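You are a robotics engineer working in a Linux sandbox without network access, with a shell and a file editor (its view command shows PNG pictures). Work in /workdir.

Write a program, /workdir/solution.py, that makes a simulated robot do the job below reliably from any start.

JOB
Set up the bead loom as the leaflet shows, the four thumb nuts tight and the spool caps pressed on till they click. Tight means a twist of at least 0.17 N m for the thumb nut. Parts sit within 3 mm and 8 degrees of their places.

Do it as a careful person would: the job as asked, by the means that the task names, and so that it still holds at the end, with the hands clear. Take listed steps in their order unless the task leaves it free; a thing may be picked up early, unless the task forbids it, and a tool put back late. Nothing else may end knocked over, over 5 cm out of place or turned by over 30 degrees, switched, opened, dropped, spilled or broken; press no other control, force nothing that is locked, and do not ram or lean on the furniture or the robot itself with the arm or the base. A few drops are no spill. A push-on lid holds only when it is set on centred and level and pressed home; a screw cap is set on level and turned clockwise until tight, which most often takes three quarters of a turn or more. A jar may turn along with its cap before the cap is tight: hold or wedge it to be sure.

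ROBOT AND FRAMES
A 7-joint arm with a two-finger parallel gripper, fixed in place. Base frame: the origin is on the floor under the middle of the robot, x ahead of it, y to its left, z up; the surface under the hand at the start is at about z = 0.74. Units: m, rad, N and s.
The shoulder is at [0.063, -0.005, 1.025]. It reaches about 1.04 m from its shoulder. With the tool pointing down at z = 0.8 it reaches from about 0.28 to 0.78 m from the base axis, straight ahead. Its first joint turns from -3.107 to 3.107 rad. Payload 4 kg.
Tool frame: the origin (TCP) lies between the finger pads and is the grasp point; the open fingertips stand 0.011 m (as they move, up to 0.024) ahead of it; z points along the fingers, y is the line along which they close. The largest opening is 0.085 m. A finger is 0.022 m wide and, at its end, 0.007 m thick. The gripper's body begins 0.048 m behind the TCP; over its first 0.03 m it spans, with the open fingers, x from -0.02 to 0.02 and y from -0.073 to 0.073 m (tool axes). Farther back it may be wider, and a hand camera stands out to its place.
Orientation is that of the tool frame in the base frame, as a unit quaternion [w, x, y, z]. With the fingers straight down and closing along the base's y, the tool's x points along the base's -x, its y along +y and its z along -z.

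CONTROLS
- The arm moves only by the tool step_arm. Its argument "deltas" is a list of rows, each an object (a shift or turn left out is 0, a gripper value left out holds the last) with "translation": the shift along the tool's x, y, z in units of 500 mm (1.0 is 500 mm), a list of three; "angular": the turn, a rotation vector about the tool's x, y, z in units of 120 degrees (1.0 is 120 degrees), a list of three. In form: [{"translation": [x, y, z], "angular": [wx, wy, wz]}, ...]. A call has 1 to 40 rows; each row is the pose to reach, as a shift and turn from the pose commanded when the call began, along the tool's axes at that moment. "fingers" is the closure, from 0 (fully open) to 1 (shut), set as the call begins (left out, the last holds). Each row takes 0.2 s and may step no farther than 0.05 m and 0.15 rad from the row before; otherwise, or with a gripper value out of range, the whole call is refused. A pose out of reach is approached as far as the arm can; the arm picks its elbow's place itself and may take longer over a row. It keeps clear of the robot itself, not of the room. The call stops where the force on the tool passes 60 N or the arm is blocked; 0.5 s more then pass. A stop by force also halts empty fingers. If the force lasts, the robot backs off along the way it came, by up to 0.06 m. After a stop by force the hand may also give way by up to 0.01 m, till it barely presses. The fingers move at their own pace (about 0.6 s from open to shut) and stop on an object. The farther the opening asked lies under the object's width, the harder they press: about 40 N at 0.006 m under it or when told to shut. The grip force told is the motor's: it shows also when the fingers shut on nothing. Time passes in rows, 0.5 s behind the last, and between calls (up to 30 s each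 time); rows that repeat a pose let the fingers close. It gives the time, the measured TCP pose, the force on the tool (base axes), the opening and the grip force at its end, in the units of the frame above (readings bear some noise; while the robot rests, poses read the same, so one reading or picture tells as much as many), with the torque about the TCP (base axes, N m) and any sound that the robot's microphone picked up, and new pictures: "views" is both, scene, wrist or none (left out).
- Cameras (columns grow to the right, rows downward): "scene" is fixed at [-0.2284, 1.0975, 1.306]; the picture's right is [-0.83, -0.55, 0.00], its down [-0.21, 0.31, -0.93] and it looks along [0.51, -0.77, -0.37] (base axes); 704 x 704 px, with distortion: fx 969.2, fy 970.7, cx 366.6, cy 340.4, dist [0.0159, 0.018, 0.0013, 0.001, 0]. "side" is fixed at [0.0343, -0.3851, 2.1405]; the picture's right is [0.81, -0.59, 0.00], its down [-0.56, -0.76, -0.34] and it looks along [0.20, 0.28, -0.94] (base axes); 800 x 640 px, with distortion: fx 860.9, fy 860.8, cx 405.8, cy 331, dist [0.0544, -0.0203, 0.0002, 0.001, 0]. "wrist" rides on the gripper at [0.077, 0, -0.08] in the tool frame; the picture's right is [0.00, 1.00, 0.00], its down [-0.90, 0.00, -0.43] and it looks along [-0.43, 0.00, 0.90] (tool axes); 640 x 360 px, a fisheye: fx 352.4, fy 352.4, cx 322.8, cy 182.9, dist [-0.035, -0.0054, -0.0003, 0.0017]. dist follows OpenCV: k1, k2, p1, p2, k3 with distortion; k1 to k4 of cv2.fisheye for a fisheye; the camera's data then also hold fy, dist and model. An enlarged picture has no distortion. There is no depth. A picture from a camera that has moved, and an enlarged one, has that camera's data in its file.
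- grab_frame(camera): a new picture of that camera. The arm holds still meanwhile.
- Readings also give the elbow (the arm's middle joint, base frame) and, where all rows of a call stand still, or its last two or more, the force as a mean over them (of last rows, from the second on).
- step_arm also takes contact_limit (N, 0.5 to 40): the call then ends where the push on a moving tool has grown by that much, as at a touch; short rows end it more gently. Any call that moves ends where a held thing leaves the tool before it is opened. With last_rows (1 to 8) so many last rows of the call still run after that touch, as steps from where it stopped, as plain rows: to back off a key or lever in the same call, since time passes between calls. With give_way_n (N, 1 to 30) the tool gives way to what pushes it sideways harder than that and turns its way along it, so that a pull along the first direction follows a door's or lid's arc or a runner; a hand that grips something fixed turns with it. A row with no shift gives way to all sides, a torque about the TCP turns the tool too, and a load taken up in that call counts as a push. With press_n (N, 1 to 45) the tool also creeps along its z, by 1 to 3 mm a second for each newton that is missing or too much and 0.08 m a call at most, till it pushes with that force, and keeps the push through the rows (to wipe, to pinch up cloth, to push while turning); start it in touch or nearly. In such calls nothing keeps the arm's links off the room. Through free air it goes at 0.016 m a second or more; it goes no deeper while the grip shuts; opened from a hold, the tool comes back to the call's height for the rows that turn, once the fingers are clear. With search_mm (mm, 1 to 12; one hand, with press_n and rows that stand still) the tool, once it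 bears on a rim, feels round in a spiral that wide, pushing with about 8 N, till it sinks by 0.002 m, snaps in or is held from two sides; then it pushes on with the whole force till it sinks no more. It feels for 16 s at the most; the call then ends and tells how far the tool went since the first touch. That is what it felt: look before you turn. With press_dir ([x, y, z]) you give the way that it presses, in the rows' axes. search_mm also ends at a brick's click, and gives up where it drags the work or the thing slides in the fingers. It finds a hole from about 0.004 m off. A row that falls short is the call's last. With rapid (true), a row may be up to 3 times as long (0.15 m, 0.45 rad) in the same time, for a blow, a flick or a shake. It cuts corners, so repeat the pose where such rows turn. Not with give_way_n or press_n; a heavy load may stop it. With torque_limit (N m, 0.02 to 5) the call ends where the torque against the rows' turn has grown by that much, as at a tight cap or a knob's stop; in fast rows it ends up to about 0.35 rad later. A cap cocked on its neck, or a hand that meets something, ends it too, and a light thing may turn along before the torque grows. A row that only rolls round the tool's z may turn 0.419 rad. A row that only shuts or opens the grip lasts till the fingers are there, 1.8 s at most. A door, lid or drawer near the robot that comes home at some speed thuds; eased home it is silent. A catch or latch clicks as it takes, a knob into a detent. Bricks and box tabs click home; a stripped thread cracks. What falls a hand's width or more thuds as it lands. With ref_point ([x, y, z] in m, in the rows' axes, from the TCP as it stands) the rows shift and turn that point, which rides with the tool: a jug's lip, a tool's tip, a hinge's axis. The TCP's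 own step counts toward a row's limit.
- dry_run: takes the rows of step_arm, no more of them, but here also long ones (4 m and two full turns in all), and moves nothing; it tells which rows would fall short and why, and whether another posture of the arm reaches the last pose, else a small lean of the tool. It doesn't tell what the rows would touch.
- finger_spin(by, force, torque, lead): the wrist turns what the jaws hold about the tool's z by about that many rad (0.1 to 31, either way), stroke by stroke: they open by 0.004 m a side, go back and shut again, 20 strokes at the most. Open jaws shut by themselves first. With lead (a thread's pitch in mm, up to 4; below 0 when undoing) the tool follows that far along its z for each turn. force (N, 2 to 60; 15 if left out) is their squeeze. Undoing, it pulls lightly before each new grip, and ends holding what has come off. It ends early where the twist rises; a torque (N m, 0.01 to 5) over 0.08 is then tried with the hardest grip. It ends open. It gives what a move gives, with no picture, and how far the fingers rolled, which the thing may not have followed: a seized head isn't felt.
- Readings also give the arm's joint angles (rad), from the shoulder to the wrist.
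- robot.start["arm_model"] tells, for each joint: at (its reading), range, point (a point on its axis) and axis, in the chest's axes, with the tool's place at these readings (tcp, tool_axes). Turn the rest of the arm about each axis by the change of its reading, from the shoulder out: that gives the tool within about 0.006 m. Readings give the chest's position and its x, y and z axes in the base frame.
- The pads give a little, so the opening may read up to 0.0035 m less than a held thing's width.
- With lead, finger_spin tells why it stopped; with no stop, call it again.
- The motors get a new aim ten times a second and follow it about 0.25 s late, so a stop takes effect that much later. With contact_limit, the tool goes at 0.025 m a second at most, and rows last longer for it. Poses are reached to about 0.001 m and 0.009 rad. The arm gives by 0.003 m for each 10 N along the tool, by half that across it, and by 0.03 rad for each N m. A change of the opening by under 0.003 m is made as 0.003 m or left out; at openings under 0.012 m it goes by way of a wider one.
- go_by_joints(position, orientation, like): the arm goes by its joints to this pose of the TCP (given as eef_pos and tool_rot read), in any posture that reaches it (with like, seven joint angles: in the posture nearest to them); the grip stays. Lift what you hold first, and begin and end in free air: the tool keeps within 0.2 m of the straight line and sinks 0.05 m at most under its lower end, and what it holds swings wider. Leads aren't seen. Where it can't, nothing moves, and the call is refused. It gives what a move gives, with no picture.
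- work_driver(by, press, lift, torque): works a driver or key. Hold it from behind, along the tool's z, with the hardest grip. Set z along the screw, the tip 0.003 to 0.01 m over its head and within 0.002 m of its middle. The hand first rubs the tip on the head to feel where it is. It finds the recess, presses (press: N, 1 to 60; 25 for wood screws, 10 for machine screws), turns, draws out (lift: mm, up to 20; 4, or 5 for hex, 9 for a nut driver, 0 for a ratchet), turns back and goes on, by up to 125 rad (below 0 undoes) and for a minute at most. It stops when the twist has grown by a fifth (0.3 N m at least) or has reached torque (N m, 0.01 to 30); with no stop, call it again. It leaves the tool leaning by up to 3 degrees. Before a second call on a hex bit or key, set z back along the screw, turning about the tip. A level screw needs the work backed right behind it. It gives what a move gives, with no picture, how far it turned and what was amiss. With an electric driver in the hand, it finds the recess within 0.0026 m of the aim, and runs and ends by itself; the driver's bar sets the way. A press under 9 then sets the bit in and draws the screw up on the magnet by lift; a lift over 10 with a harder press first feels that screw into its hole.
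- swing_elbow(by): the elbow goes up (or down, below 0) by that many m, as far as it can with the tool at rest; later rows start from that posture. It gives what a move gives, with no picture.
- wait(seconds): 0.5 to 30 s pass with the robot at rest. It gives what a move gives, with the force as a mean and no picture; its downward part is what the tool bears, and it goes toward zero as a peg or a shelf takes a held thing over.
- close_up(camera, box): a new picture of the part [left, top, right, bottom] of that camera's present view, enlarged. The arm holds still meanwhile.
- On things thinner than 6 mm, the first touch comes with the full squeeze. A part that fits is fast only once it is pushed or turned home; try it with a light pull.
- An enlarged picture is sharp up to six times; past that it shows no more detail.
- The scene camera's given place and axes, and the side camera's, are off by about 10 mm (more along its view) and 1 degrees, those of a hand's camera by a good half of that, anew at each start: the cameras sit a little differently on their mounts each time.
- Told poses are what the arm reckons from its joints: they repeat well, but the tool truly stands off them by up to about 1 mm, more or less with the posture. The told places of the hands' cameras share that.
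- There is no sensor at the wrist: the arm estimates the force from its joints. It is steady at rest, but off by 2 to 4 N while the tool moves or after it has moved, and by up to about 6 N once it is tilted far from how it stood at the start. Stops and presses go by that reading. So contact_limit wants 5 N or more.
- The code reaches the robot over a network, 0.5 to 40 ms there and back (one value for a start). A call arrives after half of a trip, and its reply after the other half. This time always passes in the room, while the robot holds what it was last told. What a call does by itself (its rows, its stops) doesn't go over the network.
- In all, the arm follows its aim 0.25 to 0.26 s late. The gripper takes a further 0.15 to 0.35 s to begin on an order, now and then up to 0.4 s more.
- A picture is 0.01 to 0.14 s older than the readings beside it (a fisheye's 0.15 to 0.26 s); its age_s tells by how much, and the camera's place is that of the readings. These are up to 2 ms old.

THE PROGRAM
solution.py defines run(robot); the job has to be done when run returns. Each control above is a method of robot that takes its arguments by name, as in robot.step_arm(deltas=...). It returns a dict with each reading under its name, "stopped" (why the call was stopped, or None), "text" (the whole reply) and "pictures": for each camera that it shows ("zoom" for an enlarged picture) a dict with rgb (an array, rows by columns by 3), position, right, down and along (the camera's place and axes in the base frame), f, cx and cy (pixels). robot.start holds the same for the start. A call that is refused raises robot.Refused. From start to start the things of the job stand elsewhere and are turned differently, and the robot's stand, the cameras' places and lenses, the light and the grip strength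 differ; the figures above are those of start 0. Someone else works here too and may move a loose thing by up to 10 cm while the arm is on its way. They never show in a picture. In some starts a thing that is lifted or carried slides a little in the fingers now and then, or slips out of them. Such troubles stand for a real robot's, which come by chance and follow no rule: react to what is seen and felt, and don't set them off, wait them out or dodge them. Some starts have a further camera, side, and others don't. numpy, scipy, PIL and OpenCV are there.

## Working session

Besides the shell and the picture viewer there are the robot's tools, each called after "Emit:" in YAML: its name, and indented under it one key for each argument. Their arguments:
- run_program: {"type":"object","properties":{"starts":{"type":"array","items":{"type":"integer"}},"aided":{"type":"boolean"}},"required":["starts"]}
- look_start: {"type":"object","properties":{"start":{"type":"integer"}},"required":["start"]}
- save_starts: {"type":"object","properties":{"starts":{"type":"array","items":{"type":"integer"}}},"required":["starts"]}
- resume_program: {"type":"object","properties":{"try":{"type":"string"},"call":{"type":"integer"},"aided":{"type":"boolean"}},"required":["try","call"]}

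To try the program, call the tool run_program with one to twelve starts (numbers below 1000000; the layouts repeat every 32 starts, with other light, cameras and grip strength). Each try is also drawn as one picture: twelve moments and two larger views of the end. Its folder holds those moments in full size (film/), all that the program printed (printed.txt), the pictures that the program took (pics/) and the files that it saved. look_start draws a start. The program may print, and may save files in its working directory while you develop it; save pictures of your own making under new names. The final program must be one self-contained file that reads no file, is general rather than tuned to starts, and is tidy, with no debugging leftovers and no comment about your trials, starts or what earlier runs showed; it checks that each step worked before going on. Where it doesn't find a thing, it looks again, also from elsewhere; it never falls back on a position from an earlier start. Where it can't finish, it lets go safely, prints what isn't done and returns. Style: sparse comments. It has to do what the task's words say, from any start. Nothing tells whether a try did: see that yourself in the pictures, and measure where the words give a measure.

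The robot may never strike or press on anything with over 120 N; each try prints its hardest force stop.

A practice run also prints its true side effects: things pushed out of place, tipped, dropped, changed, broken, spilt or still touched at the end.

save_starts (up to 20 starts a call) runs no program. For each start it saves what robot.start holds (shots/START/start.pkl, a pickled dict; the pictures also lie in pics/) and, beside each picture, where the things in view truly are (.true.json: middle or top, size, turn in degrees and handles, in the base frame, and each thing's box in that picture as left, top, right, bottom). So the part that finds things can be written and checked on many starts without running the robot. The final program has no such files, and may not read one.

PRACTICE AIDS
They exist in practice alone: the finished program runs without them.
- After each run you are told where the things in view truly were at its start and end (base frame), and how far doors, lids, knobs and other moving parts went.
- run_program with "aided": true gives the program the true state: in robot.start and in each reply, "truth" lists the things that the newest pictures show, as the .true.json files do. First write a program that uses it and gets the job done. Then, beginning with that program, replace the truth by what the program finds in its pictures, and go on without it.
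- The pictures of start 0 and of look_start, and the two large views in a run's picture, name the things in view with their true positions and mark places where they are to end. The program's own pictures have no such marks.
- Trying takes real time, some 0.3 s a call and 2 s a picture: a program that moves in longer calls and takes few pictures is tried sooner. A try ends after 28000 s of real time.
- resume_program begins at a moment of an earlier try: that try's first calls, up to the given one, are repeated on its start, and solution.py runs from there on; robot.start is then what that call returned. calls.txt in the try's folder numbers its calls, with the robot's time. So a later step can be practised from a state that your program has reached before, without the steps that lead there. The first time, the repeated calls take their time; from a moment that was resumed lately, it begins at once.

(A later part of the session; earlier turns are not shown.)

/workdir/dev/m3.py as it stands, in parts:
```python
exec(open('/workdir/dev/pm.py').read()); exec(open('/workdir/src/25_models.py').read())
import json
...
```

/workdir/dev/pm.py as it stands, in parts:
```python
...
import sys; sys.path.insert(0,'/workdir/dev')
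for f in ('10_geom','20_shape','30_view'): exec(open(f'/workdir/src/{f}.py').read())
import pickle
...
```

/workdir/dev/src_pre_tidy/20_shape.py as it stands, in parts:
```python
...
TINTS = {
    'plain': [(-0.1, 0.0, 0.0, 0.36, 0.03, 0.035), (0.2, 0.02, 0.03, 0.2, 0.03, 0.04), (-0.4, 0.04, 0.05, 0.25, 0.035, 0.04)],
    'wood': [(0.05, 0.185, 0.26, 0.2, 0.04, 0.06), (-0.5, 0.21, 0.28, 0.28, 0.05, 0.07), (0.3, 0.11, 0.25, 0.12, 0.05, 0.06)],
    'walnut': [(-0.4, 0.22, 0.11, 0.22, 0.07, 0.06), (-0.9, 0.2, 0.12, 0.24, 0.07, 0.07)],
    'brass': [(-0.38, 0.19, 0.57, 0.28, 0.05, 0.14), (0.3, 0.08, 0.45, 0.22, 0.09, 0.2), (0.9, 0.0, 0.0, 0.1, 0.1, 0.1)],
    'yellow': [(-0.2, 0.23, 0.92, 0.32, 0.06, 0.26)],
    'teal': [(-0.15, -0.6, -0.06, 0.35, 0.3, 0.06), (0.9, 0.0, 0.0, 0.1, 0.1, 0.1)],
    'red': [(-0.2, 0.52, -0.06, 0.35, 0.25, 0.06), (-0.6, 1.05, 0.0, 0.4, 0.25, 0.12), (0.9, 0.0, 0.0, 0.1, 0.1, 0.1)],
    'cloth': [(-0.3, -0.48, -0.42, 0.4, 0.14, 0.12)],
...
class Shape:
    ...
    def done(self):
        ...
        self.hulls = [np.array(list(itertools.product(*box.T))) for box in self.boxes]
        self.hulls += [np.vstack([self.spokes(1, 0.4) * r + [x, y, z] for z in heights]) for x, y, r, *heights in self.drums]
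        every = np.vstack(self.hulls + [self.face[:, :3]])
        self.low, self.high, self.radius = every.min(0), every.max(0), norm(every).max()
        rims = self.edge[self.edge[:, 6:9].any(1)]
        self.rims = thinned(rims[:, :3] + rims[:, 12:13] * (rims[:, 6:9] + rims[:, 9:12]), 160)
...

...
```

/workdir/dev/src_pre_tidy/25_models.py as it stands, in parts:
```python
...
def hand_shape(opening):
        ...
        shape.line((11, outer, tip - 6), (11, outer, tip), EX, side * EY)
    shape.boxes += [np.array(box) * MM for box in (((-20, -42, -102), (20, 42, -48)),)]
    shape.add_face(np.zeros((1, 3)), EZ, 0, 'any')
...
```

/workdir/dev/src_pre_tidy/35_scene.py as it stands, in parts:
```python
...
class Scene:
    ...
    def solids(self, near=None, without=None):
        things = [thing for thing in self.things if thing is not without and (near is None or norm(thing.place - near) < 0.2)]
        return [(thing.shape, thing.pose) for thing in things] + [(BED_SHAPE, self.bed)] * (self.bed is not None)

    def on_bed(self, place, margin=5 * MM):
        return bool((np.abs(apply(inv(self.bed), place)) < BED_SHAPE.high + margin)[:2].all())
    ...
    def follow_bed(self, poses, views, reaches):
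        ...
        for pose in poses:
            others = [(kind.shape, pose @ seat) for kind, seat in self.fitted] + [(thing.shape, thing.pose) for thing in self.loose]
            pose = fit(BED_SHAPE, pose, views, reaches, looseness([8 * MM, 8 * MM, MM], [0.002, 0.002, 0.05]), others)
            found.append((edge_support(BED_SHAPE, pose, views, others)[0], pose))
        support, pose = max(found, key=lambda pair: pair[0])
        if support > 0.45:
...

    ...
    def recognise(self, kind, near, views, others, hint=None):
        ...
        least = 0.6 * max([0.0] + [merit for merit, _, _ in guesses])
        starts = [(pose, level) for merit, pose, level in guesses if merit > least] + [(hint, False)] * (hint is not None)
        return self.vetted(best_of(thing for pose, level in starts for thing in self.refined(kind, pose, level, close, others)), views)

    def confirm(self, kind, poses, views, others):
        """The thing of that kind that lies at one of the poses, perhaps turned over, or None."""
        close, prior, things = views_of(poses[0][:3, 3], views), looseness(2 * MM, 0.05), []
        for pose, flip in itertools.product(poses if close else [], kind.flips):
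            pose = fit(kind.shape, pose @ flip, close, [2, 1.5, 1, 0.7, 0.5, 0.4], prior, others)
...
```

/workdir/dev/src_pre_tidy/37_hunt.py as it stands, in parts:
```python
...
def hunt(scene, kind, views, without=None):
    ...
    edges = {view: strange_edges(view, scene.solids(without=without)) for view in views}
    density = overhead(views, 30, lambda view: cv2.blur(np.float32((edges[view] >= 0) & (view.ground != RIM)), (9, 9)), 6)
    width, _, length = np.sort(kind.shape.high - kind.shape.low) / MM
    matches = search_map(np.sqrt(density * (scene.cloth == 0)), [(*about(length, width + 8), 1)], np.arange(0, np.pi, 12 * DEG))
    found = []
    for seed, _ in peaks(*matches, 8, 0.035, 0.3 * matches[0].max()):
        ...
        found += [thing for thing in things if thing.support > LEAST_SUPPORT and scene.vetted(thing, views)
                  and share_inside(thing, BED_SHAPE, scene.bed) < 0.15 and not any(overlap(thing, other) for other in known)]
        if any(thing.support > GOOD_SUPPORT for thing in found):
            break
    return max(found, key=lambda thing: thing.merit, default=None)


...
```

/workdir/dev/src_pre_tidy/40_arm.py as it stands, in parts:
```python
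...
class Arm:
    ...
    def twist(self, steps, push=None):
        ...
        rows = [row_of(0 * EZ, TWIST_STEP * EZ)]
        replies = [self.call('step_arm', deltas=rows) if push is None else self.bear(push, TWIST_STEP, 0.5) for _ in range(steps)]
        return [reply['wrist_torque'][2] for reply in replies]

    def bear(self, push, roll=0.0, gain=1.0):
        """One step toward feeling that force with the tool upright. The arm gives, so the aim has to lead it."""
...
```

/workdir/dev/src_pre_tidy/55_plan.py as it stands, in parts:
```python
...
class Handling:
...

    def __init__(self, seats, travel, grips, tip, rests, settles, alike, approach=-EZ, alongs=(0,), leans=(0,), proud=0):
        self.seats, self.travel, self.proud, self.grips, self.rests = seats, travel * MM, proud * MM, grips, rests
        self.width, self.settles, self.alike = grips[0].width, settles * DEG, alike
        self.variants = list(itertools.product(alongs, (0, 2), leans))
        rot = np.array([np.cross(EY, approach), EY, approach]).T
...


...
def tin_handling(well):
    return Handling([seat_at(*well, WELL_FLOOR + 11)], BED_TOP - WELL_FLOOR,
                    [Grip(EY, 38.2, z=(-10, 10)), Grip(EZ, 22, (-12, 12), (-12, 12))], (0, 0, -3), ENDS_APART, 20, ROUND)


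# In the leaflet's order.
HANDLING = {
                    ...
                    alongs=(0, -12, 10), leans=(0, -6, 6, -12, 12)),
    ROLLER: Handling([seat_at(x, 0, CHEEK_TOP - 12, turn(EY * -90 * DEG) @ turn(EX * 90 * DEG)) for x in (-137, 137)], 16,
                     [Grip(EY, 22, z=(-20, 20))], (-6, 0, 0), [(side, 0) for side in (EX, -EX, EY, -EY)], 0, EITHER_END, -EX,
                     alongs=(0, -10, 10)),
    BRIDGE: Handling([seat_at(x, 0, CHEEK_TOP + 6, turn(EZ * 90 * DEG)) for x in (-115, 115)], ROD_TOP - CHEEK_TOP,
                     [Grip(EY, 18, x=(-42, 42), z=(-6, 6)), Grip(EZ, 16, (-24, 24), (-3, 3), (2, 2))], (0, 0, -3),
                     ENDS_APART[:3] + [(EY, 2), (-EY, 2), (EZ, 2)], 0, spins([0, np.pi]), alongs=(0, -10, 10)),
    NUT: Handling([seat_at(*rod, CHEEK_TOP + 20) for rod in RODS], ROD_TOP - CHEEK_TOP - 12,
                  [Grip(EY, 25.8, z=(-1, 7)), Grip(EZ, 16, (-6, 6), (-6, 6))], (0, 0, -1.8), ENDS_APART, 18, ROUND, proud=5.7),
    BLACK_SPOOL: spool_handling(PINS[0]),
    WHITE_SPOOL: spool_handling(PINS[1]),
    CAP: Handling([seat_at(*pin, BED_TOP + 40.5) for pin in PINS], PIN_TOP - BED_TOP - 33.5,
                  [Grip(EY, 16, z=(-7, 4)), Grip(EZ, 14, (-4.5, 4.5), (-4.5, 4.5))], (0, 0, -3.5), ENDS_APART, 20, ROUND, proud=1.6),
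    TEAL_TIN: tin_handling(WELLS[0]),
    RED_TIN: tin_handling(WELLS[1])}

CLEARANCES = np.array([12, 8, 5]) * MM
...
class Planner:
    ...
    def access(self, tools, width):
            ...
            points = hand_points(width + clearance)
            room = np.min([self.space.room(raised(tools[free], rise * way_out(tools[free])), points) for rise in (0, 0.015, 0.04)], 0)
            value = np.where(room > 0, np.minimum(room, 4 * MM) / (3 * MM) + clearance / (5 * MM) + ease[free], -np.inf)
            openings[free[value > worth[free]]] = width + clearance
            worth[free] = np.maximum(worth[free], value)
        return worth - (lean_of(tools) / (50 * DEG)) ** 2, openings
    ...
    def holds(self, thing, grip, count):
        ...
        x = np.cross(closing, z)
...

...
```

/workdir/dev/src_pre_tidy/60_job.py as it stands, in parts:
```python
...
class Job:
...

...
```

```bash
cd /workdir; cat > /tmp/tidy.py <<'E'
import textwrap
R = {}
def put(f, n, text, count=1):
    R.setdefault(f, []).append((n, count, text.strip('\n')))

f='20_shape'
put(f,7,"""
    'plain': [(-0.1, 0.0, 0.0, 0.36, 0.03, 0.035), (0.2, 0.02, 0.03, 0.2, 0.03, 0.04),
              (-0.4, 0.04, 0.05, 0.25, 0.035, 0.04)],
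""")
put(f,8,"""
    'wood': [(0.05, 0.185, 0.26, 0.2, 0.04, 0.06), (-0.5, 0.21, 0.28, 0.28, 0.05, 0.07),
             (0.3, 0.11, 0.25, 0.12, 0.05, 0.06)],
""")
put(f,10,"""
    'brass': [(-0.38, 0.19, 0.57, 0.28, 0.05, 0.14), (0.3, 0.08, 0.45, 0.22, 0.09, 0.2),
              (0.9, 0.0, 0.0, 0.1, 0.1, 0.1)],
""")
put(f,92,"""
            weight = 1.0 if convex else 0.3
            self.line(a - EY * half, a + EY * half, normals[k - 1], normals[k], rounding * convex, weight)
""")
put(f,98,"""
        self.hulls += [np.vstack([self.spokes(1, 0.4) * r + [x, y, z] for z in heights])
                       for x, y, r, *heights in self.drums]
""")
put(f,112,"""
            level = (points[..., 2] > z0 - grow) & (points[..., 2] < z1 + grow)
            inside |= level & (norm(points[..., :2] - [x, y]) < r + grow)
""")
f='25_models'
put(f,56,"""
    board = itertools.product([0], span(-y - 4, y + 4, 30), span(-4, LEAFLET_LENGTH, 30))
    shape.done().hulls = [np.array(list(board)) * MM]
""")
f='30_view'
put(f,47,"""
        cx, cy = self.centre + PIXEL_SHIFT
        lens = np.array([[self.f, 0, cx], [0, self.f, cy], [0, 0, 1]])
""")
f='35_scene'
put(f,34,"""
    small = [cv2.resize(view.rgb, (64, 64), interpolation=cv2.INTER_AREA) for view in views]
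    pixels = np.vstack([tones(rgb).reshape(-1, 3) for rgb in small])
""")
put(f,84,"""
        place = [*(CORNER + CELL * np.array([row, column])), TABLE]
        found.append((frame(place, turn(EZ * yaws[row, column])), match.max()))
""")
put(f,141,'''
    """Where everything is: the table's front edge, the wall, the bed, the mats, the leaflet and the parts."""
''')
put(f,156,"""
        things = [thing for thing in self.things
                  if thing is not without and (near is None or norm(thing.place - near) < 0.2)]
""")
put(f,171,"""
            plane = view.plane(CORNER, TABLE + 4 * MM)
            view.ground = cv2.warpPerspective(self.grounds, plane, tuple(view.size), flags=cv2.INTER_NEAREST)
""")
put(f,198,"""
        brown = self.colour_map(views, 4, COLOURS.index('walnut')) > 0
        grey = ~ndimage.binary_dilation(brown, iterations=5)[rows, 10:160]
""")
put(f,220,"""
        board = bed_board(6.0, 0.0).done()
        pose = calibrate(board, pose, outlines, [30, 30, 20, 20, 14, 14, 10, 10, 7, 7, 5, 3], ON_TABLE)
""")
put(f,223,"""
        pose = frame([*pose[:2, 3], TABLE], pose[:3, :3])
        self.bed = calibrate(BED_SHAPE, pose, views, [1.5, 1, 1, 0.6, 0.6, 0.4, 0.4], ON_TABLE)
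""")
put(f,230,"""
            others = [(kind.shape, pose @ seat) for kind, seat in self.fitted]
            others += [(thing.shape, thing.pose) for thing in self.loose]
""")
put(f,275,"""
        inward = ndimage.distance_transform_edt(ndimage.binary_closing(cloth, iterations=3))
        self.cloth = np.minimum(0.5 * CELL * inward, 35 * MM)
""")
put(f,336,"""
            fine = fit(kind.shape, rough @ flip, views, [1.5, 1, 0.7, 0.5], prior, others, pose @ flip)
            yield self.weighed(kind, fine, views, others)
""")
put(f,354,"""
        starts = [(pose, level) for merit, pose, level in guesses if merit > least]
        if hint is not None:
            starts.append((hint, False))
        things = (thing for pose, level in starts for thing in self.refined(kind, pose, level, close, others))
        return self.vetted(best_of(things), views)
""",2)
put(f,374,"""
            apart, least = min(kind.shape.radius + 5 * MM, 35 * MM), max(0.02, 0.2 * matches[0].max())
            for seed, _ in peaks(*matches, count, apart, least):
""")
f='37_hunt'
put(f,40,"""
        near = 0.4 * np.exp(-0.5 * exact ** 2) + 0.6 * np.exp(-0.5 * loose ** 2)
        maps.append(np.where(view.ground[::2, ::2] > UNSEEN, near, 0.25))
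""")
put(f,58,"""
        shifts = np.rint((view.project(places) - view.project(near)) / 2).astype(np.int32)
        tables[view] = table, shifts @ np.int32([1, table.shape[2]])
""")
put(f,67,"""
            cells = way_of(ahead - pixels), rows, columns
            index = np.ravel_multi_index(cells, table.shape, mode='clip').astype(np.int32)
""")
put(f,78,"""
    density = overhead(views, 30,
                       lambda view: cv2.blur(np.float32((edges[view] >= 0) & (view.ground != RIM)), (9, 9)), 6)
""")
put(f,80,"""
    pattern = [(*about(length, width + 8), 1)]
    matches = search_map(np.sqrt(density * (scene.cloth == 0)), pattern, np.arange(0, np.pi, 12 * DEG))
""")
put(f,92,"""
                  and share_inside(thing, BED_SHAPE, scene.bed) < 0.15
                  and not any(overlap(thing, other) for other in known)]
""")
f='40_arm'
put(f,69,"""
        droop = np.arctan2(self.upper * np.sin(bend), self.fore + self.upper * np.cos(bend))
        rise = np.arctan2(wrist[..., 2], level) - droop
""")
put(f,185,"""
            too_far = (k for k, step in enumerate(steps) if np.trace(step[:3, :3]) < -0.7 or norm(step[:3, 3]) > 0.48)
            count = next(too_far, len(steps))
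            rows = [row_of(step[:3, 3], turn_of(step[:3, :3])) for step in steps[:count]]
            reply = self.call('step_arm', deltas=rows, **options)
""",2)
put(f,207,"""
        replies = [self.call('step_arm', deltas=rows) if push is None else self.bear(push, TWIST_STEP, 0.5)
                   for _ in range(steps)]
""")
f='55_plan'
put(f,24,"""
    def __init__(self, seats, travel, grips, tip, rests, settles, alike,
                 approach=-EZ, alongs=(0,), leans=(0,), proud=0):
""")
put(f,46,"""
                    [Grip(EY, 38.2, z=(-10, 10)), Grip(EZ, 22, (-12, 12), (-12, 12))], (0, 0, -3),
                    ENDS_APART, 20, ROUND)
""")
put(f,56,"""
    ROLLER: Handling([seat_at(x, 0, CHEEK_TOP - 12, turn(EY * -90 * DEG) @ turn(EX * 90 * DEG)) for x in (-137, 137)],
                     16, [Grip(EY, 22, z=(-20, 20))], (-6, 0, 0),
                     [(side, 0) for side in (EX, -EX, EY, -EY)], 0, EITHER_END, -EX, alongs=(0, -10, 10)),
""",3)
put(f,63,"""
                  [Grip(EY, 25.8, z=(-1, 7)), Grip(EZ, 16, (-6, 6), (-6, 6))], (0, 0, -1.8),
                  ENDS_APART, 18, ROUND, proud=5.7),
""")
put(f,67,"""
                  [Grip(EY, 16, z=(-7, 4)), Grip(EZ, 14, (-4.5, 4.5), (-4.5, 4.5))], (0, 0, -3.5),
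                  ENDS_APART, 20, ROUND, proud=1.6),
""")
put(f,80,"""
        self.pose, self.hold, self.width, self.opening = pose, hold, width, opening
        self.worth, self.direct = worth, direct
""")
put(f,115,"""
            room = np.min([self.space.room(raised(tools[free], rise * way_out(tools[free])), points)
                           for rise in (0, 0.015, 0.04)], 0)
""")
put(f,167,"""
        tips = random.choice(grip.points, count)
        tips = tips + (x * random.uniform(-9, 9, (count, 1)) + z * random.uniform(0, 14, (count, 1))) * MM
""")
put(f,169,"""
        across = np.abs(x @ grip.points.T - dot(tips, x)[:, None])
        inside = np.minimum(11 * MM - across, np.minimum(depth, 37 * MM - depth))
""")
put(f,173,"""
        slant = np.abs(dot(closing, poses[:, 2, :3]))
        keep = (bearing > 2.5) & (slant < 0.6) & ~in_palm
        holds = frames(tips - finger_tip(grip.width) * z, np.stack([x, closing, z], -1))
        worth = 2.5 * np.minimum(bearing, 8) / 8 - norm(tips - 8 * MM * z) / 0.04 - 3 * slant
""",3)
put(f,206,"""
        keep = (np.ptp(floors, axis=1) == 0) & (free > 10 * MM)
        keep &= (places[:, 0] > scene.front + 0.1) & (np.abs(places[:, 1]) < 0.6)
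""")
put(f,211,"""
        worth = np.minimum(free, 0.05) / 0.015 + np.minimum(room, 0.02) / 0.01 + 2 * ease
        worth -= norm(places - thing.place) / 0.25
""")
put(f,214,"""
        regrasps = turns(EZ, np.arctan2(-top[:, 1], -top[:, 0])) @ pointing(0, 45 * DEG * (moves == 1))
        after = frames(places + 0.04 * EZ, regrasps)
        room_after = self.space.room(after, hand_points(width + RELEASE))
        worth += 2 * self.ease(after, 0.07) + np.minimum(room_after, 0.01) / 0.005
""",2)
put(f,242,"""
        beside = sides * (extents[which] + random.uniform(2, 16, (count, 1)) * MM)
        beside += (rims[:, 2].min() + random.uniform(3, 8, (count, 1)) * MM) * EZ
""")
put(f,266,"""
        heads = np.where(drags, random.uniform(0, 2 * np.pi, len(some)),
                         np.arctan2(-offs[:, 1], -offs[:, 0]) + random.normal(0, 0.25, len(some)))
""")
put(f,274,"""
        options = zip(starts[free], ways[free], offs[free], worth + 2 * random.random(len(free)))
        return max(options, key=lambda option: option[3], default=None)
""")
put(f,281,"""
        room = np.minimum(self.space.gap(rims + moves[:, None]), 0.02).mean(1)
        room = room + np.minimum(self.space.gap(ends + 0.04 * EZ), 0.05) / 3
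""")
put(f,295,"""
        leans = random.normal(size=(count, 3)) * [6, 4, 0]
        leans -= EY * random.uniform(0, 45, (count, 1)) * (random.random((count, 1)) < 0.5)
        rots = turn(EZ * azimuth) @ turns(leans * DEG, np.ones(count))
        rots = rots @ turns(EZ, random.uniform(-np.pi, np.pi, count)) @ pointing(0)
""",2)
put(f,302,"""
        rows = np.maximum(norm(tools[:, :3, 3] - arm.tool[:3, 3]) / ROW_SHIFT,
                          np.abs(joints - arm.joints)[:, 4:].max(1) / ROW_TURN)
""")
put(f,322,"""
            room = self.space.room(poses[blocked], points, (under - rise - step)[blocked])
            rise[blocked] += step * (room < needed[blocked])
""")
f='60_job'
put(f,112,"""
                 for side, first in ((1, 62 * DEG), (-1, rightmost))
                 for azimuth in np.linspace(first, -side * 40 * DEG, 6)]
""")
put(f,174,"""
            poses = [shifted(scene.bed @ seat, rise * MM * EZ) for rise in (0, 2.5, 5)]
            thing = scene.confirm(kind, poses, views, scene.solids())
""")
put(f,185,"""
                hidden = np.any([shape.hides(apply(inv(pose), eye), apply(inv(pose), marks), 0)
                                 for shape, pose in others], 0)
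""")
put(f,195,"""
        homes = [scene.bed @ seat for seat in self.open_seats(kind)]
        homes = [home for home in homes if norm(home[:3, 3] - thing.place) < 8 * MM]
""")
put(f,231,"""
            slides = [tool @ pad @ frame([x, 0, z], turn(EY * pitch)) @ inv(pad) for x, z, pitch in SLIDES]
            rough = [fitted(slide @ held.pose, [2, 1.3, 0.8]) for slide in slides]
""")
put(f,252,"""
        prior = looseness([1.5 * MM, 1.5 * MM, 0.6 * MM], 0.01)
        pose = fit(shape, grasp.pose, [view], [2, 1.5, 1, 0.7, 0.5], prior, others)
""")
put(f,334,"""
        circles = [lever @ frame([size * np.cos(phase), size * np.sin(phase), -2.5 * MM],
                                 turn(EZ * 2 * DEG * np.sin(1.5 * phase)))
""")
put(f,488,"""

        def fitting_grasp(planner, thing):
            return thing.kind is kind and planner.fitting_grasp(thing, self.open_seats(kind))

        for plan in (fitting_grasp, Planner.moving_grasp):
""")
for f, edits in R.items():
    lines = open(f'/workdir/dev/src_pre_tidy/{f}.py').read().split('\n')
    for n, count, text in sorted(edits, reverse=True):
        if f=='60_job' and n==488: text='\n'+text
        lines[n-1:n-1+count] = text.split('\n')
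    s='\n'.join(lines)
    s=s.replace("    shape.boxes += [np.array(box) * MM for box in (((-20, -42, -102), (20, 42, -48)),)]","    shape.boxes.append(np.array([(-20, -42, -102), (20, 42, -48)]) * MM)")
    open(f'/workdir/src/{f}.py','w').write(s)
E
python3 /tmp/tidy.py; awk 'length>120 {print FILENAME":"FNR": "$0}' src/*.py; diff -r -U1 dev/src_pre_tidy src | grep -v '^@@' | cut -c1-135 | head -330
```

```text
diff -r -U1 dev/src_pre_tidy/20_shape.py src/20_shape.py
--- dev/src_pre_tidy/20_shape.py	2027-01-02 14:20:45.292341965 +0000
+++ src/20_shape.py	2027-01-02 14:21:49.768571971 +0000
 TINTS = {
-    'plain': [(-0.1, 0.0, 0.0, 0.36, 0.03, 0.035), (0.2, 0.02, 0.03, 0.2, 0.03, 0.04), (-0.4, 0.04, 0.05, 0.25, 0.035, 0.04)],
-    'wood': [(0.05, 0.185, 0.26, 0.2, 0.04, 0.06), (-0.5, 0.21, 0.28, 0.28, 0.05, 0.07), (0.3, 0.11, 0.25, 0.12, 0.05, 0.06)],
+    'plain': [(-0.1, 0.0, 0.0, 0.36, 0.03, 0.035), (0.2, 0.02, 0.03, 0.2, 0.03, 0.04),
+              (-0.4, 0.04, 0.05, 0.25, 0.035, 0.04)],
+    'wood': [(0.05, 0.185, 0.26, 0.2, 0.04, 0.06), (-0.5, 0.21, 0.28, 0.28, 0.05, 0.07),
+             (0.3, 0.11, 0.25, 0.12, 0.05, 0.06)],
     'walnut': [(-0.4, 0.22, 0.11, 0.22, 0.07, 0.06), (-0.9, 0.2, 0.12, 0.24, 0.07, 0.07)],
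-    'brass': [(-0.38, 0.19, 0.57, 0.28, 0.05, 0.14), (0.3, 0.08, 0.45, 0.22, 0.09, 0.2), (0.9, 0.0, 0.0, 0.1, 0.1, 0.1)],
+    'brass': [(-0.38, 0.19, 0.57, 0.28, 0.05, 0.14), (0.3, 0.08, 0.45, 0.22, 0.09, 0.2),
+              (0.9, 0.0, 0.0, 0.1, 0.1, 0.1)],
     'yellow': [(-0.2, 0.23, 0.92, 0.32, 0.06, 0.26)],
             convex = np.cross(normals[k], normals[k - 1])[1] > 0
-            self.line(a - EY * half, a + EY * half, normals[k - 1], normals[k], rounding * convex, 1.0 if convex else 0.3)
+            weight = 1.0 if convex else 0.3
+            self.line(a - EY * half, a + EY * half, normals[k - 1], normals[k], rounding * convex, weight)
 
         self.hulls = [np.array(list(itertools.product(*box.T))) for box in self.boxes]
-        self.hulls += [np.vstack([self.spokes(1, 0.4) * r + [x, y, z] for z in heights]) for x, y, r, *heights in self.drums]
+        self.hulls += [np.vstack([self.spokes(1, 0.4) * r + [x, y, z] for z in heights])
+                       for x, y, r, *heights in self.drums]
         every = np.vstack(self.hulls + [self.face[:, :3]])
         for x, y, r, z0, z1 in self.drums:
-            inside |= (norm(points[..., :2] - [x, y]) < r + grow) & (points[..., 2] > z0 - grow) & (points[..., 2] < z1 + grow)
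+            level = (points[..., 2] > z0 - grow) & (points[..., 2] < z1 + grow)
+            inside |= level & (norm(points[..., :2] - [x, y]) < r + grow)
         return inside
diff -r -U1 dev/src_pre_tidy/25_models.py src/25_models.py
--- dev/src_pre_tidy/25_models.py	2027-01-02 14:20:45.292367005 +0000
+++ src/25_models.py	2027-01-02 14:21:49.769313421 +0000
     shape.block((0, -y, 0), (3, y, LEAFLET_LENGTH), 'any')
-    shape.done().hulls = [np.array(list(itertools.product([0], span(-y - 4, y + 4, 30), span(-4, LEAFLET_LENGTH, 30)))) * MM]
+    board = itertools.product([0], span(-y - 4, y + 4, 30), span(-4, LEAFLET_LENGTH, 30))
+    shape.done().hulls = [np.array(list(board)) * MM]
     return shape
         shape.line((11, outer, tip - 6), (11, outer, tip), EX, side * EY)
-    shape.boxes += [np.array(box) * MM for box in (((-20, -42, -102), (20, 42, -48)),)]
+    shape.boxes.append(np.array([(-20, -42, -102), (20, 42, -48)]) * MM)
     shape.add_face(np.zeros((1, 3)), EZ, 0, 'any')
diff -r -U1 dev/src_pre_tidy/30_view.py src/30_view.py
--- dev/src_pre_tidy/30_view.py	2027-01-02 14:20:45.292309115 +0000
+++ src/30_view.py	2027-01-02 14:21:49.769977511 +0000
         """The homography from a grid's (column, row) at that height to pixels."""
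-        lens = np.array([[self.f, 0, self.centre[0] + PIXEL_SHIFT], [0, self.f, self.centre[1] + PIXEL_SHIFT], [0, 0, 1]])
+        cx, cy = self.centre + PIXEL_SHIFT
+        lens = np.array([[self.f, 0, cx], [0, self.f, cy], [0, 0, 1]])
         return lens @ inv(self.pose)[:3] @ np.array([[0, CELL, grid[0]], [CELL, 0, grid[1]], [0, 0, z], [0, 0, 1]])
diff -r -U1 dev/src_pre_tidy/35_scene.py src/35_scene.py
--- dev/src_pre_tidy/35_scene.py	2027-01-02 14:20:45.292422905 +0000
+++ src/35_scene.py	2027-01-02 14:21:49.770356071 +0000
 def commonest_tone(views):
-    pixels = np.vstack([tones(cv2.resize(view.rgb, (64, 64), interpolation=cv2.INTER_AREA)).reshape(-1, 3) for view in views])
+    small = [cv2.resize(view.rgb, (64, 64), interpolation=cv2.INTER_AREA) for view in views]
+    pixels = np.vstack([tones(rgb).reshape(-1, 3) for rgb in small])
     pixels = pixels[pixels[:, 0] > np.median(pixels[:, 0]) - 0.5]
         row, column = np.unravel_index(match.argmax(), CELLS)
-        found.append((frame([*(CORNER + CELL * np.array([row, column])), TABLE], turn(EZ * yaws[row, column])), match.max()))
+        place = [*(CORNER + CELL * np.array([row, column])), TABLE]
+        found.append((frame(place, turn(EZ * yaws[row, column])), match.max()))
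         cv2.circle(match, (int(column), int(row)), int(apart / CELL), -9.0, -1)
 class Scene:
-    """Where everything is: the table's front edge, the wall, the bed, the mats, the leaflet, the loose and the fitted parts."""
+    """Where everything is: the table's front edge, the wall, the bed, the mats, the leaflet and the parts."""
 
     def solids(self, near=None, without=None):
-        things = [thing for thing in self.things if thing is not without and (near is None or norm(thing.place - near) < 0.2)]
+        things = [thing for thing in self.things
+                  if thing is not without and (near is None or norm(thing.place - near) < 0.2)]
         return [(thing.shape, thing.pose) for thing in things] + [(BED_SHAPE, self.bed)] * (self.bed is not None)
                 view.bins = np.ravel_multi_index(np.moveaxis(bins, -1, 0), BIN_COUNT, mode='clip').astype(np.int32)
-            view.ground = cv2.warpPerspective(self.grounds, view.plane(CORNER, TABLE + 4 * MM), tuple(view.size), flags=cv2.INTER_NEAR
+            plane = view.plane(CORNER, TABLE + 4 * MM)
+            view.ground = cv2.warpPerspective(self.grounds, plane, tuple(view.size), flags=cv2.INTER_NEAREST)
             if self.bed is not None:
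         light = overhead(views, 0, lambda view: tones(view.rgb)[..., 0])[rows, :170]
-        grey = ~ndimage.binary_dilation(self.colour_map(views, 4, COLOURS.index('walnut')) > 0, iterations=5)[rows, 10:160]
+        brown = self.colour_map(views, 4, COLOURS.index('walnut')) > 0
+        grey = ~ndimage.binary_dilation(brown, iterations=5)[rows, 10:160]
         dips = np.median((np.minimum(light[:, 20:], light[:, :-20]) - light[:, 10:-10]) * grey, 0)
             view.rgb = cv2.merge([cv2.medianBlur(60 + 100 * wood, 9)] * 3)
-        pose = calibrate(bed_board(6.0, 0.0).done(), pose, outlines, [30, 30, 20, 20, 14, 14, 10, 10, 7, 7, 5, 3], ON_TABLE)
+        board = bed_board(6.0, 0.0).done()
+        pose = calibrate(board, pose, outlines, [30, 30, 20, 20, 14, 14, 10, 10, 7, 7, 5, 3], ON_TABLE)
         pose = calibrate(BED_SHAPE, pose, views, [3, 3, 2, 2, 1.5], ON_TABLE)
         pose = max((pose, pose @ frame(rot=turn(EZ * np.pi))), key=lambda p: edge_support(BED_SHAPE, p, views)[0])
-        self.bed = calibrate(BED_SHAPE, frame([*pose[:2, 3], TABLE], pose[:3, :3]), views, [1.5, 1, 1, 0.6, 0.6, 0.4, 0.4], ON_TABLE)
+        pose = frame([*pose[:2, 3], TABLE], pose[:3, :3])
+        self.bed = calibrate(BED_SHAPE, pose, views, [1.5, 1, 1, 0.6, 0.6, 0.4, 0.4], ON_TABLE)
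         return edge_support(BED_SHAPE, self.bed, views)[0] > 0.45
         for pose in poses:
-            others = [(kind.shape, pose @ seat) for kind, seat in self.fitted] + [(thing.shape, thing.pose) for thing in self.loose]
+            others = [(kind.shape, pose @ seat) for kind, seat in self.fitted]
+            others += [(thing.shape, thing.pose) for thing in self.loose]
             pose = fit(BED_SHAPE, pose, views, reaches, looseness([8 * MM, 8 * MM, MM], [0.002, 0.002, 0.05]), others)
         cloth = ndimage.binary_opening(self.colour_map(views, 6, COLOURS.index('cloth')) > 0.1, iterations=2)
-        self.cloth = np.minimum(0.5 * CELL * ndimage.distance_transform_edt(ndimage.binary_closing(cloth, iterations=3)), 35 * MM)
+        inward = ndimage.distance_transform_edt(ndimage.binary_closing(cloth, iterations=3))
+        self.cloth = np.minimum(0.5 * CELL * inward, 35 * MM)
         odd = ndimage.binary_opening(self.colour_map(views, 10, 0) < -0.3, np.ones((2, 2))) & (self.cloth == 0)
         for flip in kind.flips:
-            yield self.weighed(kind, fit(kind.shape, rough @ flip, views, [1.5, 1, 0.7, 0.5], prior, others, pose @ flip), views, othe
+            fine = fit(kind.shape, rough @ flip, views, [1.5, 1, 0.7, 0.5], prior, others, pose @ flip)
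+            yield self.weighed(kind, fine, views, others)
 
         least = 0.6 * max([0.0] + [merit for merit, _, _ in guesses])
-        starts = [(pose, level) for merit, pose, level in guesses if merit > least] + [(hint, False)] * (hint is not None)
-        return self.vetted(best_of(thing for pose, level in starts for thing in self.refined(kind, pose, level, close, others)), views
+        starts = [(pose, level) for merit, pose, level in guesses if merit > least]
+        if hint is not None:
+            starts.append((hint, False))
+        things = (thing for pose, level in starts for thing in self.refined(kind, pose, level, close, others))
+        return self.vetted(best_of(things), views)
 
             matches = search_map(colours, pattern, np.arange(0, np.pi, np.pi if length == width else 12 * DEG))
-            for seed, match in peaks(*matches, count, min(kind.shape.radius + 5 * MM, 35 * MM), max(0.02, 0.2 * matches[0].max())):
+            apart, least = min(kind.shape.radius + 5 * MM, 35 * MM), max(0.02, 0.2 * matches[0].max())
+            for seed, _ in peaks(*matches, count, apart, least):
                 yield seed[:3, 3] + min(z, 20) * MM * EZ
diff -r -U1 dev/src_pre_tidy/37_hunt.py src/37_hunt.py
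--- dev/src_pre_tidy/37_hunt.py	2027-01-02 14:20:45.292562375 +0000
+++ src/37_hunt.py	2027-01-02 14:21:49.770735621 +0000
                         for edges in (ways == way, (ways >= 0) & ((ways - way + 1) % WAYS < 3)))
-        maps.append(np.where(view.ground[::2, ::2] > UNSEEN, 0.4 * np.exp(-0.5 * exact ** 2) + 0.6 * np.exp(-0.5 * loose ** 2), 0.25))
+        near = 0.4 * np.exp(-0.5 * exact ** 2) + 0.6 * np.exp(-0.5 * loose ** 2)
+        maps.append(np.where(view.ground[::2, ::2] > UNSEEN, near, 0.25))
     maps = np.array(maps) - 0.4 * np.mean(maps, 0) + 0.1
         table = nearness(view, ways, 2.2 * MM * view.f / norm(view.pose[:3, 3] - near))
-        tables[view] = table, np.rint((view.project(places) - view.project(near)) / 2).astype(np.int32) @ np.int32([1, table.shape[2]]
+        shifts = np.rint((view.project(places) - view.project(near)) / 2).astype(np.int32)
+        tables[view] = table, shifts @ np.int32([1, table.shape[2]])
     found = []
             columns, rows = np.rint(pixels / 2 + MARGIN).astype(int).T
-            index = np.ravel_multi_index((way_of(ahead - pixels), rows, columns), table.shape, mode='clip').astype(np.int32)
+            cells = way_of(ahead - pixels), rows, columns
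+            index = np.ravel_multi_index(cells, table.shape, mode='clip').astype(np.int32)
             merits = merits + table.take(index[:, None] + shifts, mode='clip').sum(0, dtype=np.int32)
     edges = {view: strange_edges(view, scene.solids(without=without)) for view in views}
-    density = overhead(views, 30, lambda view: cv2.blur(np.float32((edges[view] >= 0) & (view.ground != RIM)), (9, 9)), 6)
+    density = overhead(views, 30,
+                       lambda view: cv2.blur(np.float32((edges[view] >= 0) & (view.ground != RIM)), (9, 9)), 6)
     width, _, length = np.sort(kind.shape.high - kind.shape.low) / MM
-    matches = search_map(np.sqrt(density * (scene.cloth == 0)), [(*about(length, width + 8), 1)], np.arange(0, np.pi, 12 * DEG))
+    pattern = [(*about(length, width + 8), 1)]
+    matches = search_map(np.sqrt(density * (scene.cloth == 0)), pattern, np.arange(0, np.pi, 12 * DEG))
     found = []
         found += [thing for thing in things if thing.support > LEAST_SUPPORT and scene.vetted(thing, views)
-                  and share_inside(thing, BED_SHAPE, scene.bed) < 0.15 and not any(overlap(thing, other) for other in known)]
+                  and share_inside(thing, BED_SHAPE, scene.bed) < 0.15
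+                  and not any(overlap(thing, other) for other in known)]
         if any(thing.support > GOOD_SUPPORT for thing in found):
diff -r -U1 dev/src_pre_tidy/40_arm.py src/40_arm.py
--- dev/src_pre_tidy/40_arm.py	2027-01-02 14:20:45.292390665 +0000
+++ src/40_arm.py	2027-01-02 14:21:49.771064621 +0000
         bend = np.arccos(np.clip(cosine, -1, 1))
-        rise = np.arctan2(wrist[..., 2], level) - np.arctan2(self.upper * np.sin(bend), self.fore + self.upper * np.cos(bend))
+        droop = np.arctan2(self.upper * np.sin(bend), self.fore + self.upper * np.cos(bend))
+        rise = np.arctan2(wrist[..., 2], level) - droop
         out = np.stack([np.cos(azimuth), np.sin(azimuth), 0 * azimuth], -1)
             steps = [back @ pose for pose in poses[:40]]
-            count = next((k for k, s in enumerate(steps) if np.trace(s[:3, :3]) < -0.7 or norm(s[:3, 3]) > 0.48), len(steps))
-            reply = self.call('step_arm', deltas=[row_of(s[:3, 3], turn_of(s[:3, :3])) for s in steps[:count]], **options)
+            too_far = (k for k, step in enumerate(steps) if np.trace(step[:3, :3]) < -0.7 or norm(step[:3, 3]) > 0.48)
+            count = next(too_far, len(steps))
+            rows = [row_of(step[:3, 3], turn_of(step[:3, :3])) for step in steps[:count]]
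+            reply = self.call('step_arm', deltas=rows, **options)
             left = twist_between(self.tool, poses[count - 1])
         rows = [row_of(0 * EZ, TWIST_STEP * EZ)]
-        replies = [self.call('step_arm', deltas=rows) if push is None else self.bear(push, TWIST_STEP, 0.5) for _ in range(steps)]
+        replies = [self.call('step_arm', deltas=rows) if push is None else self.bear(push, TWIST_STEP, 0.5)
+                   for _ in range(steps)]
         return [reply['wrist_torque'][2] for reply in replies]
diff -r -U1 dev/src_pre_tidy/55_plan.py src/55_plan.py
--- dev/src_pre_tidy/55_plan.py	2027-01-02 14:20:45.292490055 +0000
+++ src/55_plan.py	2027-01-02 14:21:49.771382071 +0000
 
-    def __init__(self, seats, travel, grips, tip, rests, settles, alike, approach=-EZ, alongs=(0,), leans=(0,), proud=0):
+    def __init__(self, seats, travel, grips, tip, rests, settles, alike,
+                 approach=-EZ, alongs=(0,), leans=(0,), proud=0):
         self.seats, self.travel, self.proud, self.grips, self.rests = seats, travel * MM, proud * MM, grips, rests
     return Handling([seat_at(*well, WELL_FLOOR + 11)], BED_TOP - WELL_FLOOR,
-                    [Grip(EY, 38.2, z=(-10, 10)), Grip(EZ, 22, (-12, 12), (-12, 12))], (0, 0, -3), ENDS_APART, 20, ROUND)
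+                    [Grip(EY, 38.2, z=(-10, 10)), Grip(EZ, 22, (-12, 12), (-12, 12))], (0, 0, -3),
+                    ENDS_APART, 20, ROUND)
 
                     alongs=(0, -12, 10), leans=(0, -6, 6, -12, 12)),
-    ROLLER: Handling([seat_at(x, 0, CHEEK_TOP - 12, turn(EY * -90 * DEG) @ turn(EX * 90 * DEG)) for x in (-137, 137)], 16,
-                     [Grip(EY, 22, z=(-20, 20))], (-6, 0, 0), [(side, 0) for side in (EX, -EX, EY, -EY)], 0, EITHER_END, -EX,
-                     alongs=(0, -10, 10)),
+    ROLLER: Handling([seat_at(x, 0, CHEEK_TOP - 12, turn(EY * -90 * DEG) @ turn(EX * 90 * DEG)) for x in (-137, 137)],
+                     16, [Grip(EY, 22, z=(-20, 20))], (-6, 0, 0),
+                     [(side, 0) for side in (EX, -EX, EY, -EY)], 0, EITHER_END, -EX, alongs=(0, -10, 10)),
     BRIDGE: Handling([seat_at(x, 0, CHEEK_TOP + 6, turn(EZ * 90 * DEG)) for x in (-115, 115)], ROD_TOP - CHEEK_TOP,
     NUT: Handling([seat_at(*rod, CHEEK_TOP + 20) for rod in RODS], ROD_TOP - CHEEK_TOP - 12,
-                  [Grip(EY, 25.8, z=(-1, 7)), Grip(EZ, 16, (-6, 6), (-6, 6))], (0, 0, -1.8), ENDS_APART, 18, ROUND, proud=5.7),
+                  [Grip(EY, 25.8, z=(-1, 7)), Grip(EZ, 16, (-6, 6), (-6, 6))], (0, 0, -1.8),
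+                  ENDS_APART, 18, ROUND, proud=5.7),
     BLACK_SPOOL: spool_handling(PINS[0]),
     CAP: Handling([seat_at(*pin, BED_TOP + 40.5) for pin in PINS], PIN_TOP - BED_TOP - 33.5,
-                  [Grip(EY, 16, z=(-7, 4)), Grip(EZ, 14, (-4.5, 4.5), (-4.5, 4.5))], (0, 0, -3.5), ENDS_APART, 20, ROUND, proud=1.6),
+                  [Grip(EY, 16, z=(-7, 4)), Grip(EZ, 14, (-4.5, 4.5), (-4.5, 4.5))], (0, 0, -3.5),
+                  ENDS_APART, 20, ROUND, proud=1.6),
     TEAL_TIN: tin_handling(WELLS[0]),
     def __init__(self, pose, hold, width, opening, worth, direct=False):
-        self.pose, self.hold, self.width, self.opening, self.worth, self.direct = pose, hold, width, opening, worth, direct
+        self.pose, self.hold, self.width, self.opening = pose, hold, width, opening
+        self.worth, self.direct = worth, direct
 
             points = hand_points(width + clearance)
-            room = np.min([self.space.room(raised(tools[free], rise * way_out(tools[free])), points) for rise in (0, 0.015, 0.04)], 0)
+            room = np.min([self.space.room(raised(tools[free], rise * way_out(tools[free])), points)
+                           for rise in (0, 0.015, 0.04)], 0)
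             value = np.where(room > 0, np.minimum(room, 4 * MM) / (3 * MM) + clearance / (5 * MM) + ease[free], -np.inf)
         x = np.cross(closing, z)
-        tips = random.choice(grip.points, count) + (x * random.uniform(-9, 9, (count, 1)) + z * random.uniform(0, 14, (count, 1))) * M
+        tips = random.choice(grip.points, count)
+        tips = tips + (x * random.uniform(-9, 9, (count, 1)) + z * random.uniform(0, 14, (count, 1))) * MM
         depth = dot(tips, z)[:, None] - z @ grip.points.T
-        inside = np.minimum(11 * MM - np.abs(x @ grip.points.T - dot(tips, x)[:, None]), np.minimum(depth, 37 * MM - depth))
+        across = np.abs(x @ grip.points.T - dot(tips, x)[:, None])
+        inside = np.minimum(11 * MM - across, np.minimum(depth, 37 * MM - depth))
         bearing = np.clip(inside / (4 * MM), 0, 1).sum(1)
         in_palm = (sunk > np.where(np.abs(aside) < 25 * MM, 38 * MM, 95 * MM)).any(1)
-        keep = (bearing > 2.5) & (np.abs(dot(closing, poses[:, 2, :3])) < 0.6) & ~in_palm
+        slant = np.abs(dot(closing, poses[:, 2, :3]))
+        keep = (bearing > 2.5) & (slant < 0.6) & ~in_palm
         holds = frames(tips - finger_tip(grip.width) * z, np.stack([x, closing, z], -1))
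-        worth = 2.5 * np.minimum(bearing, 8) / 8 - norm(tips - 8 * MM * z) / 0.04 - 3 * np.abs(dot(closing, poses[:, 2, :3]))
+        worth = 2.5 * np.minimum(bearing, 8) / 8 - norm(tips - 8 * MM * z) / 0.04 - 3 * slant
         return poses[keep], holds[keep], worth[keep]
         free = self.space.gap(places + 1.5 * MM * EZ) - thing.shape.radius
-        keep = (np.ptp(floors, axis=1) == 0) & (free > 10 * MM) & (places[:, 0] > scene.front + 0.1) & (np.abs(places[:, 1]) < 0.6)
+        keep = (np.ptp(floors, axis=1) == 0) & (free > 10 * MM)
+        keep &= (places[:, 0] > scene.front + 0.1) & (np.abs(places[:, 1]) < 0.6)
         places, free = np.repeat(places[keep][:600], 4, 0), np.repeat(free[keep][:600], 4)
         room, ease = self.space.room(tools, hand_points(width + RELEASE)), self.ease(tools, 0.07)
-        worth = np.minimum(free, 0.05) / 0.015 + np.minimum(room, 0.02) / 0.01 + 2 * ease - norm(places - thing.place) / 0.25
+        worth = np.minimum(free, 0.05) / 0.015 + np.minimum(room, 0.02) / 0.01 + 2 * ease
+        worth -= norm(places - thing.place) / 0.25
         worth += np.minimum(places[:, 0] - scene.front, 0.2) / 0.05
         top = (rots @ hold[2, :3]) * [1, 1, 0] * (moves == 1)
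-        after = frames(places + 0.04 * EZ, turns(EZ, np.arctan2(-top[:, 1], -top[:, 0])) @ pointing(0, 45 * DEG * (moves == 1)))
-        worth += 2 * self.ease(after, 0.07) + np.minimum(self.space.room(after, hand_points(width + RELEASE)), 0.01) / 0.005
+        regrasps = turns(EZ, np.arctan2(-top[:, 1], -top[:, 0])) @ pointing(0, 45 * DEG * (moves == 1))
+        after = frames(places + 0.04 * EZ, regrasps)
+        room_after = self.space.room(after, hand_points(width + RELEASE))
+        worth += 2 * self.ease(after, 0.07) + np.minimum(room_after, 0.01) / 0.005
         worth[(room < 2 * MM) | (ease < 0)] = -np.inf
         rots = rots @ turns(EY, random.uniform(-45, 65, count) * DEG) @ turns(EX, random.normal(0, 5 * DEG, count))
-        beside = sides * (extents[which] + random.uniform(2, 16, (count, 1)) * MM) + (rims[:, 2].min() + random.uniform(3, 8, (count, 
+        beside = sides * (extents[which] + random.uniform(2, 16, (count, 1)) * MM)
+        beside += (rims[:, 2].min() + random.uniform(3, 8, (count, 1)) * MM) * EZ
         upon = sides * random.uniform(0, 4 * MM, (count, 1)) + (top - 3 * MM) * EZ
         drags = offs[:, 2] > 0
-        heads = np.where(drags, random.uniform(0, 2 * np.pi, len(some)), np.arctan2(-offs[:, 1], -offs[:, 0]) + random.normal(0, 0.25,
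+        heads = np.where(drags, random.uniform(0, 2 * np.pi, len(some)),
+                         np.arctan2(-offs[:, 1], -offs[:, 0]) + random.normal(0, 0.25, len(some)))
         ways = np.c_[np.cos(heads), np.sin(heads), 0 * heads] * random.uniform(0.015, 0.09, (len(some), 1))
         worth = self.relief(thing, moves[free], alone) - (lean_of(starts[free]) / (45 * DEG)) ** 2 - drags[free]
-        return max(zip(starts[free], ways[free], offs[free], worth + 2 * random.random(len(free))), key=lambda option: option[3], defa
+        options = zip(starts[free], ways[free], offs[free], worth + 2 * random.random(len(free)))
+        return max(options, key=lambda option: option[3], default=None)
 
         blocked = np.mean([alone.gap(rims + share * moves[:, None]) == 0 for share in (0.2, 0.4, 0.6, 0.8, 1)], (0, 2))
-        room = np.minimum(self.space.gap(rims + moves[:, None]), 0.02).mean(1) + np.minimum(self.space.gap(ends + 0.04 * EZ), 0.05) / 
+        room = np.minimum(self.space.gap(rims + moves[:, None]), 0.02).mean(1)
+        room = room + np.minimum(self.space.gap(ends + 0.04 * EZ), 0.05) / 3
         reach = np.minimum(ends[:, 0] - self.scene.front, 0.15) - np.abs(norm(ends[:, :2]) - 0.55)
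         azimuth = np.arctan2(target[1], target[0])
-        leans = random.normal(size=(count, 3)) * [6, 4, 0] - EY * random.uniform(0, 45, (count, 1)) * (random.random((count, 1)) < 0.5
-        rots = turn(EZ * azimuth) @ turns(leans * DEG, np.ones(count)) @ turns(EZ, random.uniform(-np.pi, np.pi, count)) @ pointing(0)
+        leans = random.normal(size=(count, 3)) * [6, 4, 0]
+        leans -= EY * random.uniform(0, 45, (count, 1)) * (random.random((count, 1)) < 0.5)
+        rots = turn(EZ * azimuth) @ turns(leans * DEG, np.ones(count))
+        rots = rots @ turns(EZ, random.uniform(-np.pi, np.pi, count)) @ pointing(0)
         local = unit(np.stack([random.uniform(-0.55, 0.55, count), random.uniform(-0.3, 0, count), np.ones(count)], -1))
         joints, ease = self.kinematics.postures(tools)[0], self.ease(tools, 0.01)
-        rows = np.maximum(norm(tools[:, :3, 3] - arm.tool[:3, 3]) / ROW_SHIFT, np.abs(joints - arm.joints)[:, 4:].max(1) / ROW_TURN)
+        rows = np.maximum(norm(tools[:, :3, 3] - arm.tool[:3, 3]) / ROW_SHIFT,
+                          np.abs(joints - arm.joints)[:, 4:].max(1) / ROW_TURN)
         cost = 0.2 * rows + distance / 0.025 - ease + 3 * np.abs(np.arccos(-sights[:, 2]) - 30 * DEG)
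         for step in 0.16 / 2 ** np.arange(6):
-            rise[blocked] += step * (self.space.room(poses[blocked], points, (under - rise - step)[blocked]) < needed[blocked])
+            room = self.space.room(poses[blocked], points, (under - rise - step)[blocked])
+            rise[blocked] += step * (room < needed[blocked])
         return stops[:, 2] + rise + 5 * MM * blocked
diff -r -U1 dev/src_pre_tidy/60_job.py src/60_job.py
--- dev/src_pre_tidy/60_job.py	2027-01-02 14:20:45.292526325 +0000
+++ src/60_job.py	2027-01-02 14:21:49.772042011 +0000
         stops = [[radius, azimuth, SURVEY_HEIGHT, 0, 0, side * 90 * DEG]
-                 for side, first in ((1, 62 * DEG), (-1, rightmost)) for azimuth in np.linspace(first, -side * 40 * DEG, 6)]
+                 for side, first in ((1, 62 * DEG), (-1, rightmost))
+                 for azimuth in np.linspace(first, -side * 40 * DEG, 6)]
         goals = arm.kinematics.poses_at(stops)
         for seat in self.open_seats(kind) if kind else []:
-            thing = scene.confirm(kind, [shifted(scene.bed @ seat, rise * MM * EZ) for rise in (0, 2.5, 5)], views, scene.solids())
+            poses = [shifted(scene.bed @ seat, rise * MM * EZ) for rise in (0, 2.5, 5)]
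+            thing = scene.confirm(kind, poses, views, scene.solids())
             if thing:
             for tool, eye in itertools.islice(vantages, 200 * (len(views) < 2)):
-                hidden = np.any([shape.hides(apply(inv(pose), eye), apply(inv(pose), marks), 0) for shape, pose in others], 0)
+                hidden = np.any([shape.hides(apply(inv(pose), eye), apply(inv(pose), marks), 0)
+                                 for shape, pose in others], 0)
                 if hidden.mean() < most_hidden and self.try_going(tool):
         scene, kind, others = self.scene, thing.kind, self.scene.solids(thing.place, thing)
-        homes = [home for seat in self.open_seats(kind) for home in [scene.bed @ seat] if norm(home[:3, 3] - thing.place) < 8 * MM]
+        homes = [scene.bed @ seat for seat in self.open_seats(kind)]
+        homes = [home for home in homes if norm(home[:3, 3] - thing.place) < 8 * MM]
         if homes:
             pad = frame(0.015 * EZ)
-            rough = [fitted(tool @ pad @ frame([x, 0, z], turn(EY * pitch)) @ inv(pad) @ held.pose, [2, 1.3, 0.8]) for x, z, pitch in 
+            slides = [tool @ pad @ frame([x, 0, z], turn(EY * pitch)) @ inv(pad) for x, z, pitch in SLIDES]
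+            rough = [fitted(slide @ held.pose, [2, 1.3, 0.8]) for slide in slides]
             for _, pose in sorted(rough, key=lambda pair: -pair[0])[:5]:
         others = scene.solids(thing.place, thing)
-        pose = fit(shape, grasp.pose, [view], [2, 1.5, 1, 0.7, 0.5], looseness([1.5 * MM, 1.5 * MM, 0.6 * MM], 0.01), others)
+        prior = looseness([1.5 * MM, 1.5 * MM, 0.6 * MM], 0.01)
+        pose = fit(shape, grasp.pose, [view], [2, 1.5, 1, 0.7, 0.5], prior, others)
         if edge_support(shape, pose, [view], others)[0] < 0.6 * thing.support:
         phases = np.linspace(0, 4 * np.pi, 21)
-        circles = [lever @ frame([size * np.cos(phase), size * np.sin(phase), -2.5 * MM], turn(EZ * 2 * DEG * np.sin(1.5 * phase)))
+        circles = [lever @ frame([size * np.cos(phase), size * np.sin(phase), -2.5 * MM],
+                                 turn(EZ * 2 * DEG * np.sin(1.5 * phase)))
                    for phase, size in zip(phases, radius * np.sin(phases / 4) ** 2)]
         kind = self.next_kind()
-        for plan in (lambda planner, thing: thing.kind is kind and planner.fitting_grasp(thing, self.open_seats(kind)), Planner.moving
+
+        def fitting_grasp(planner, thing):
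```

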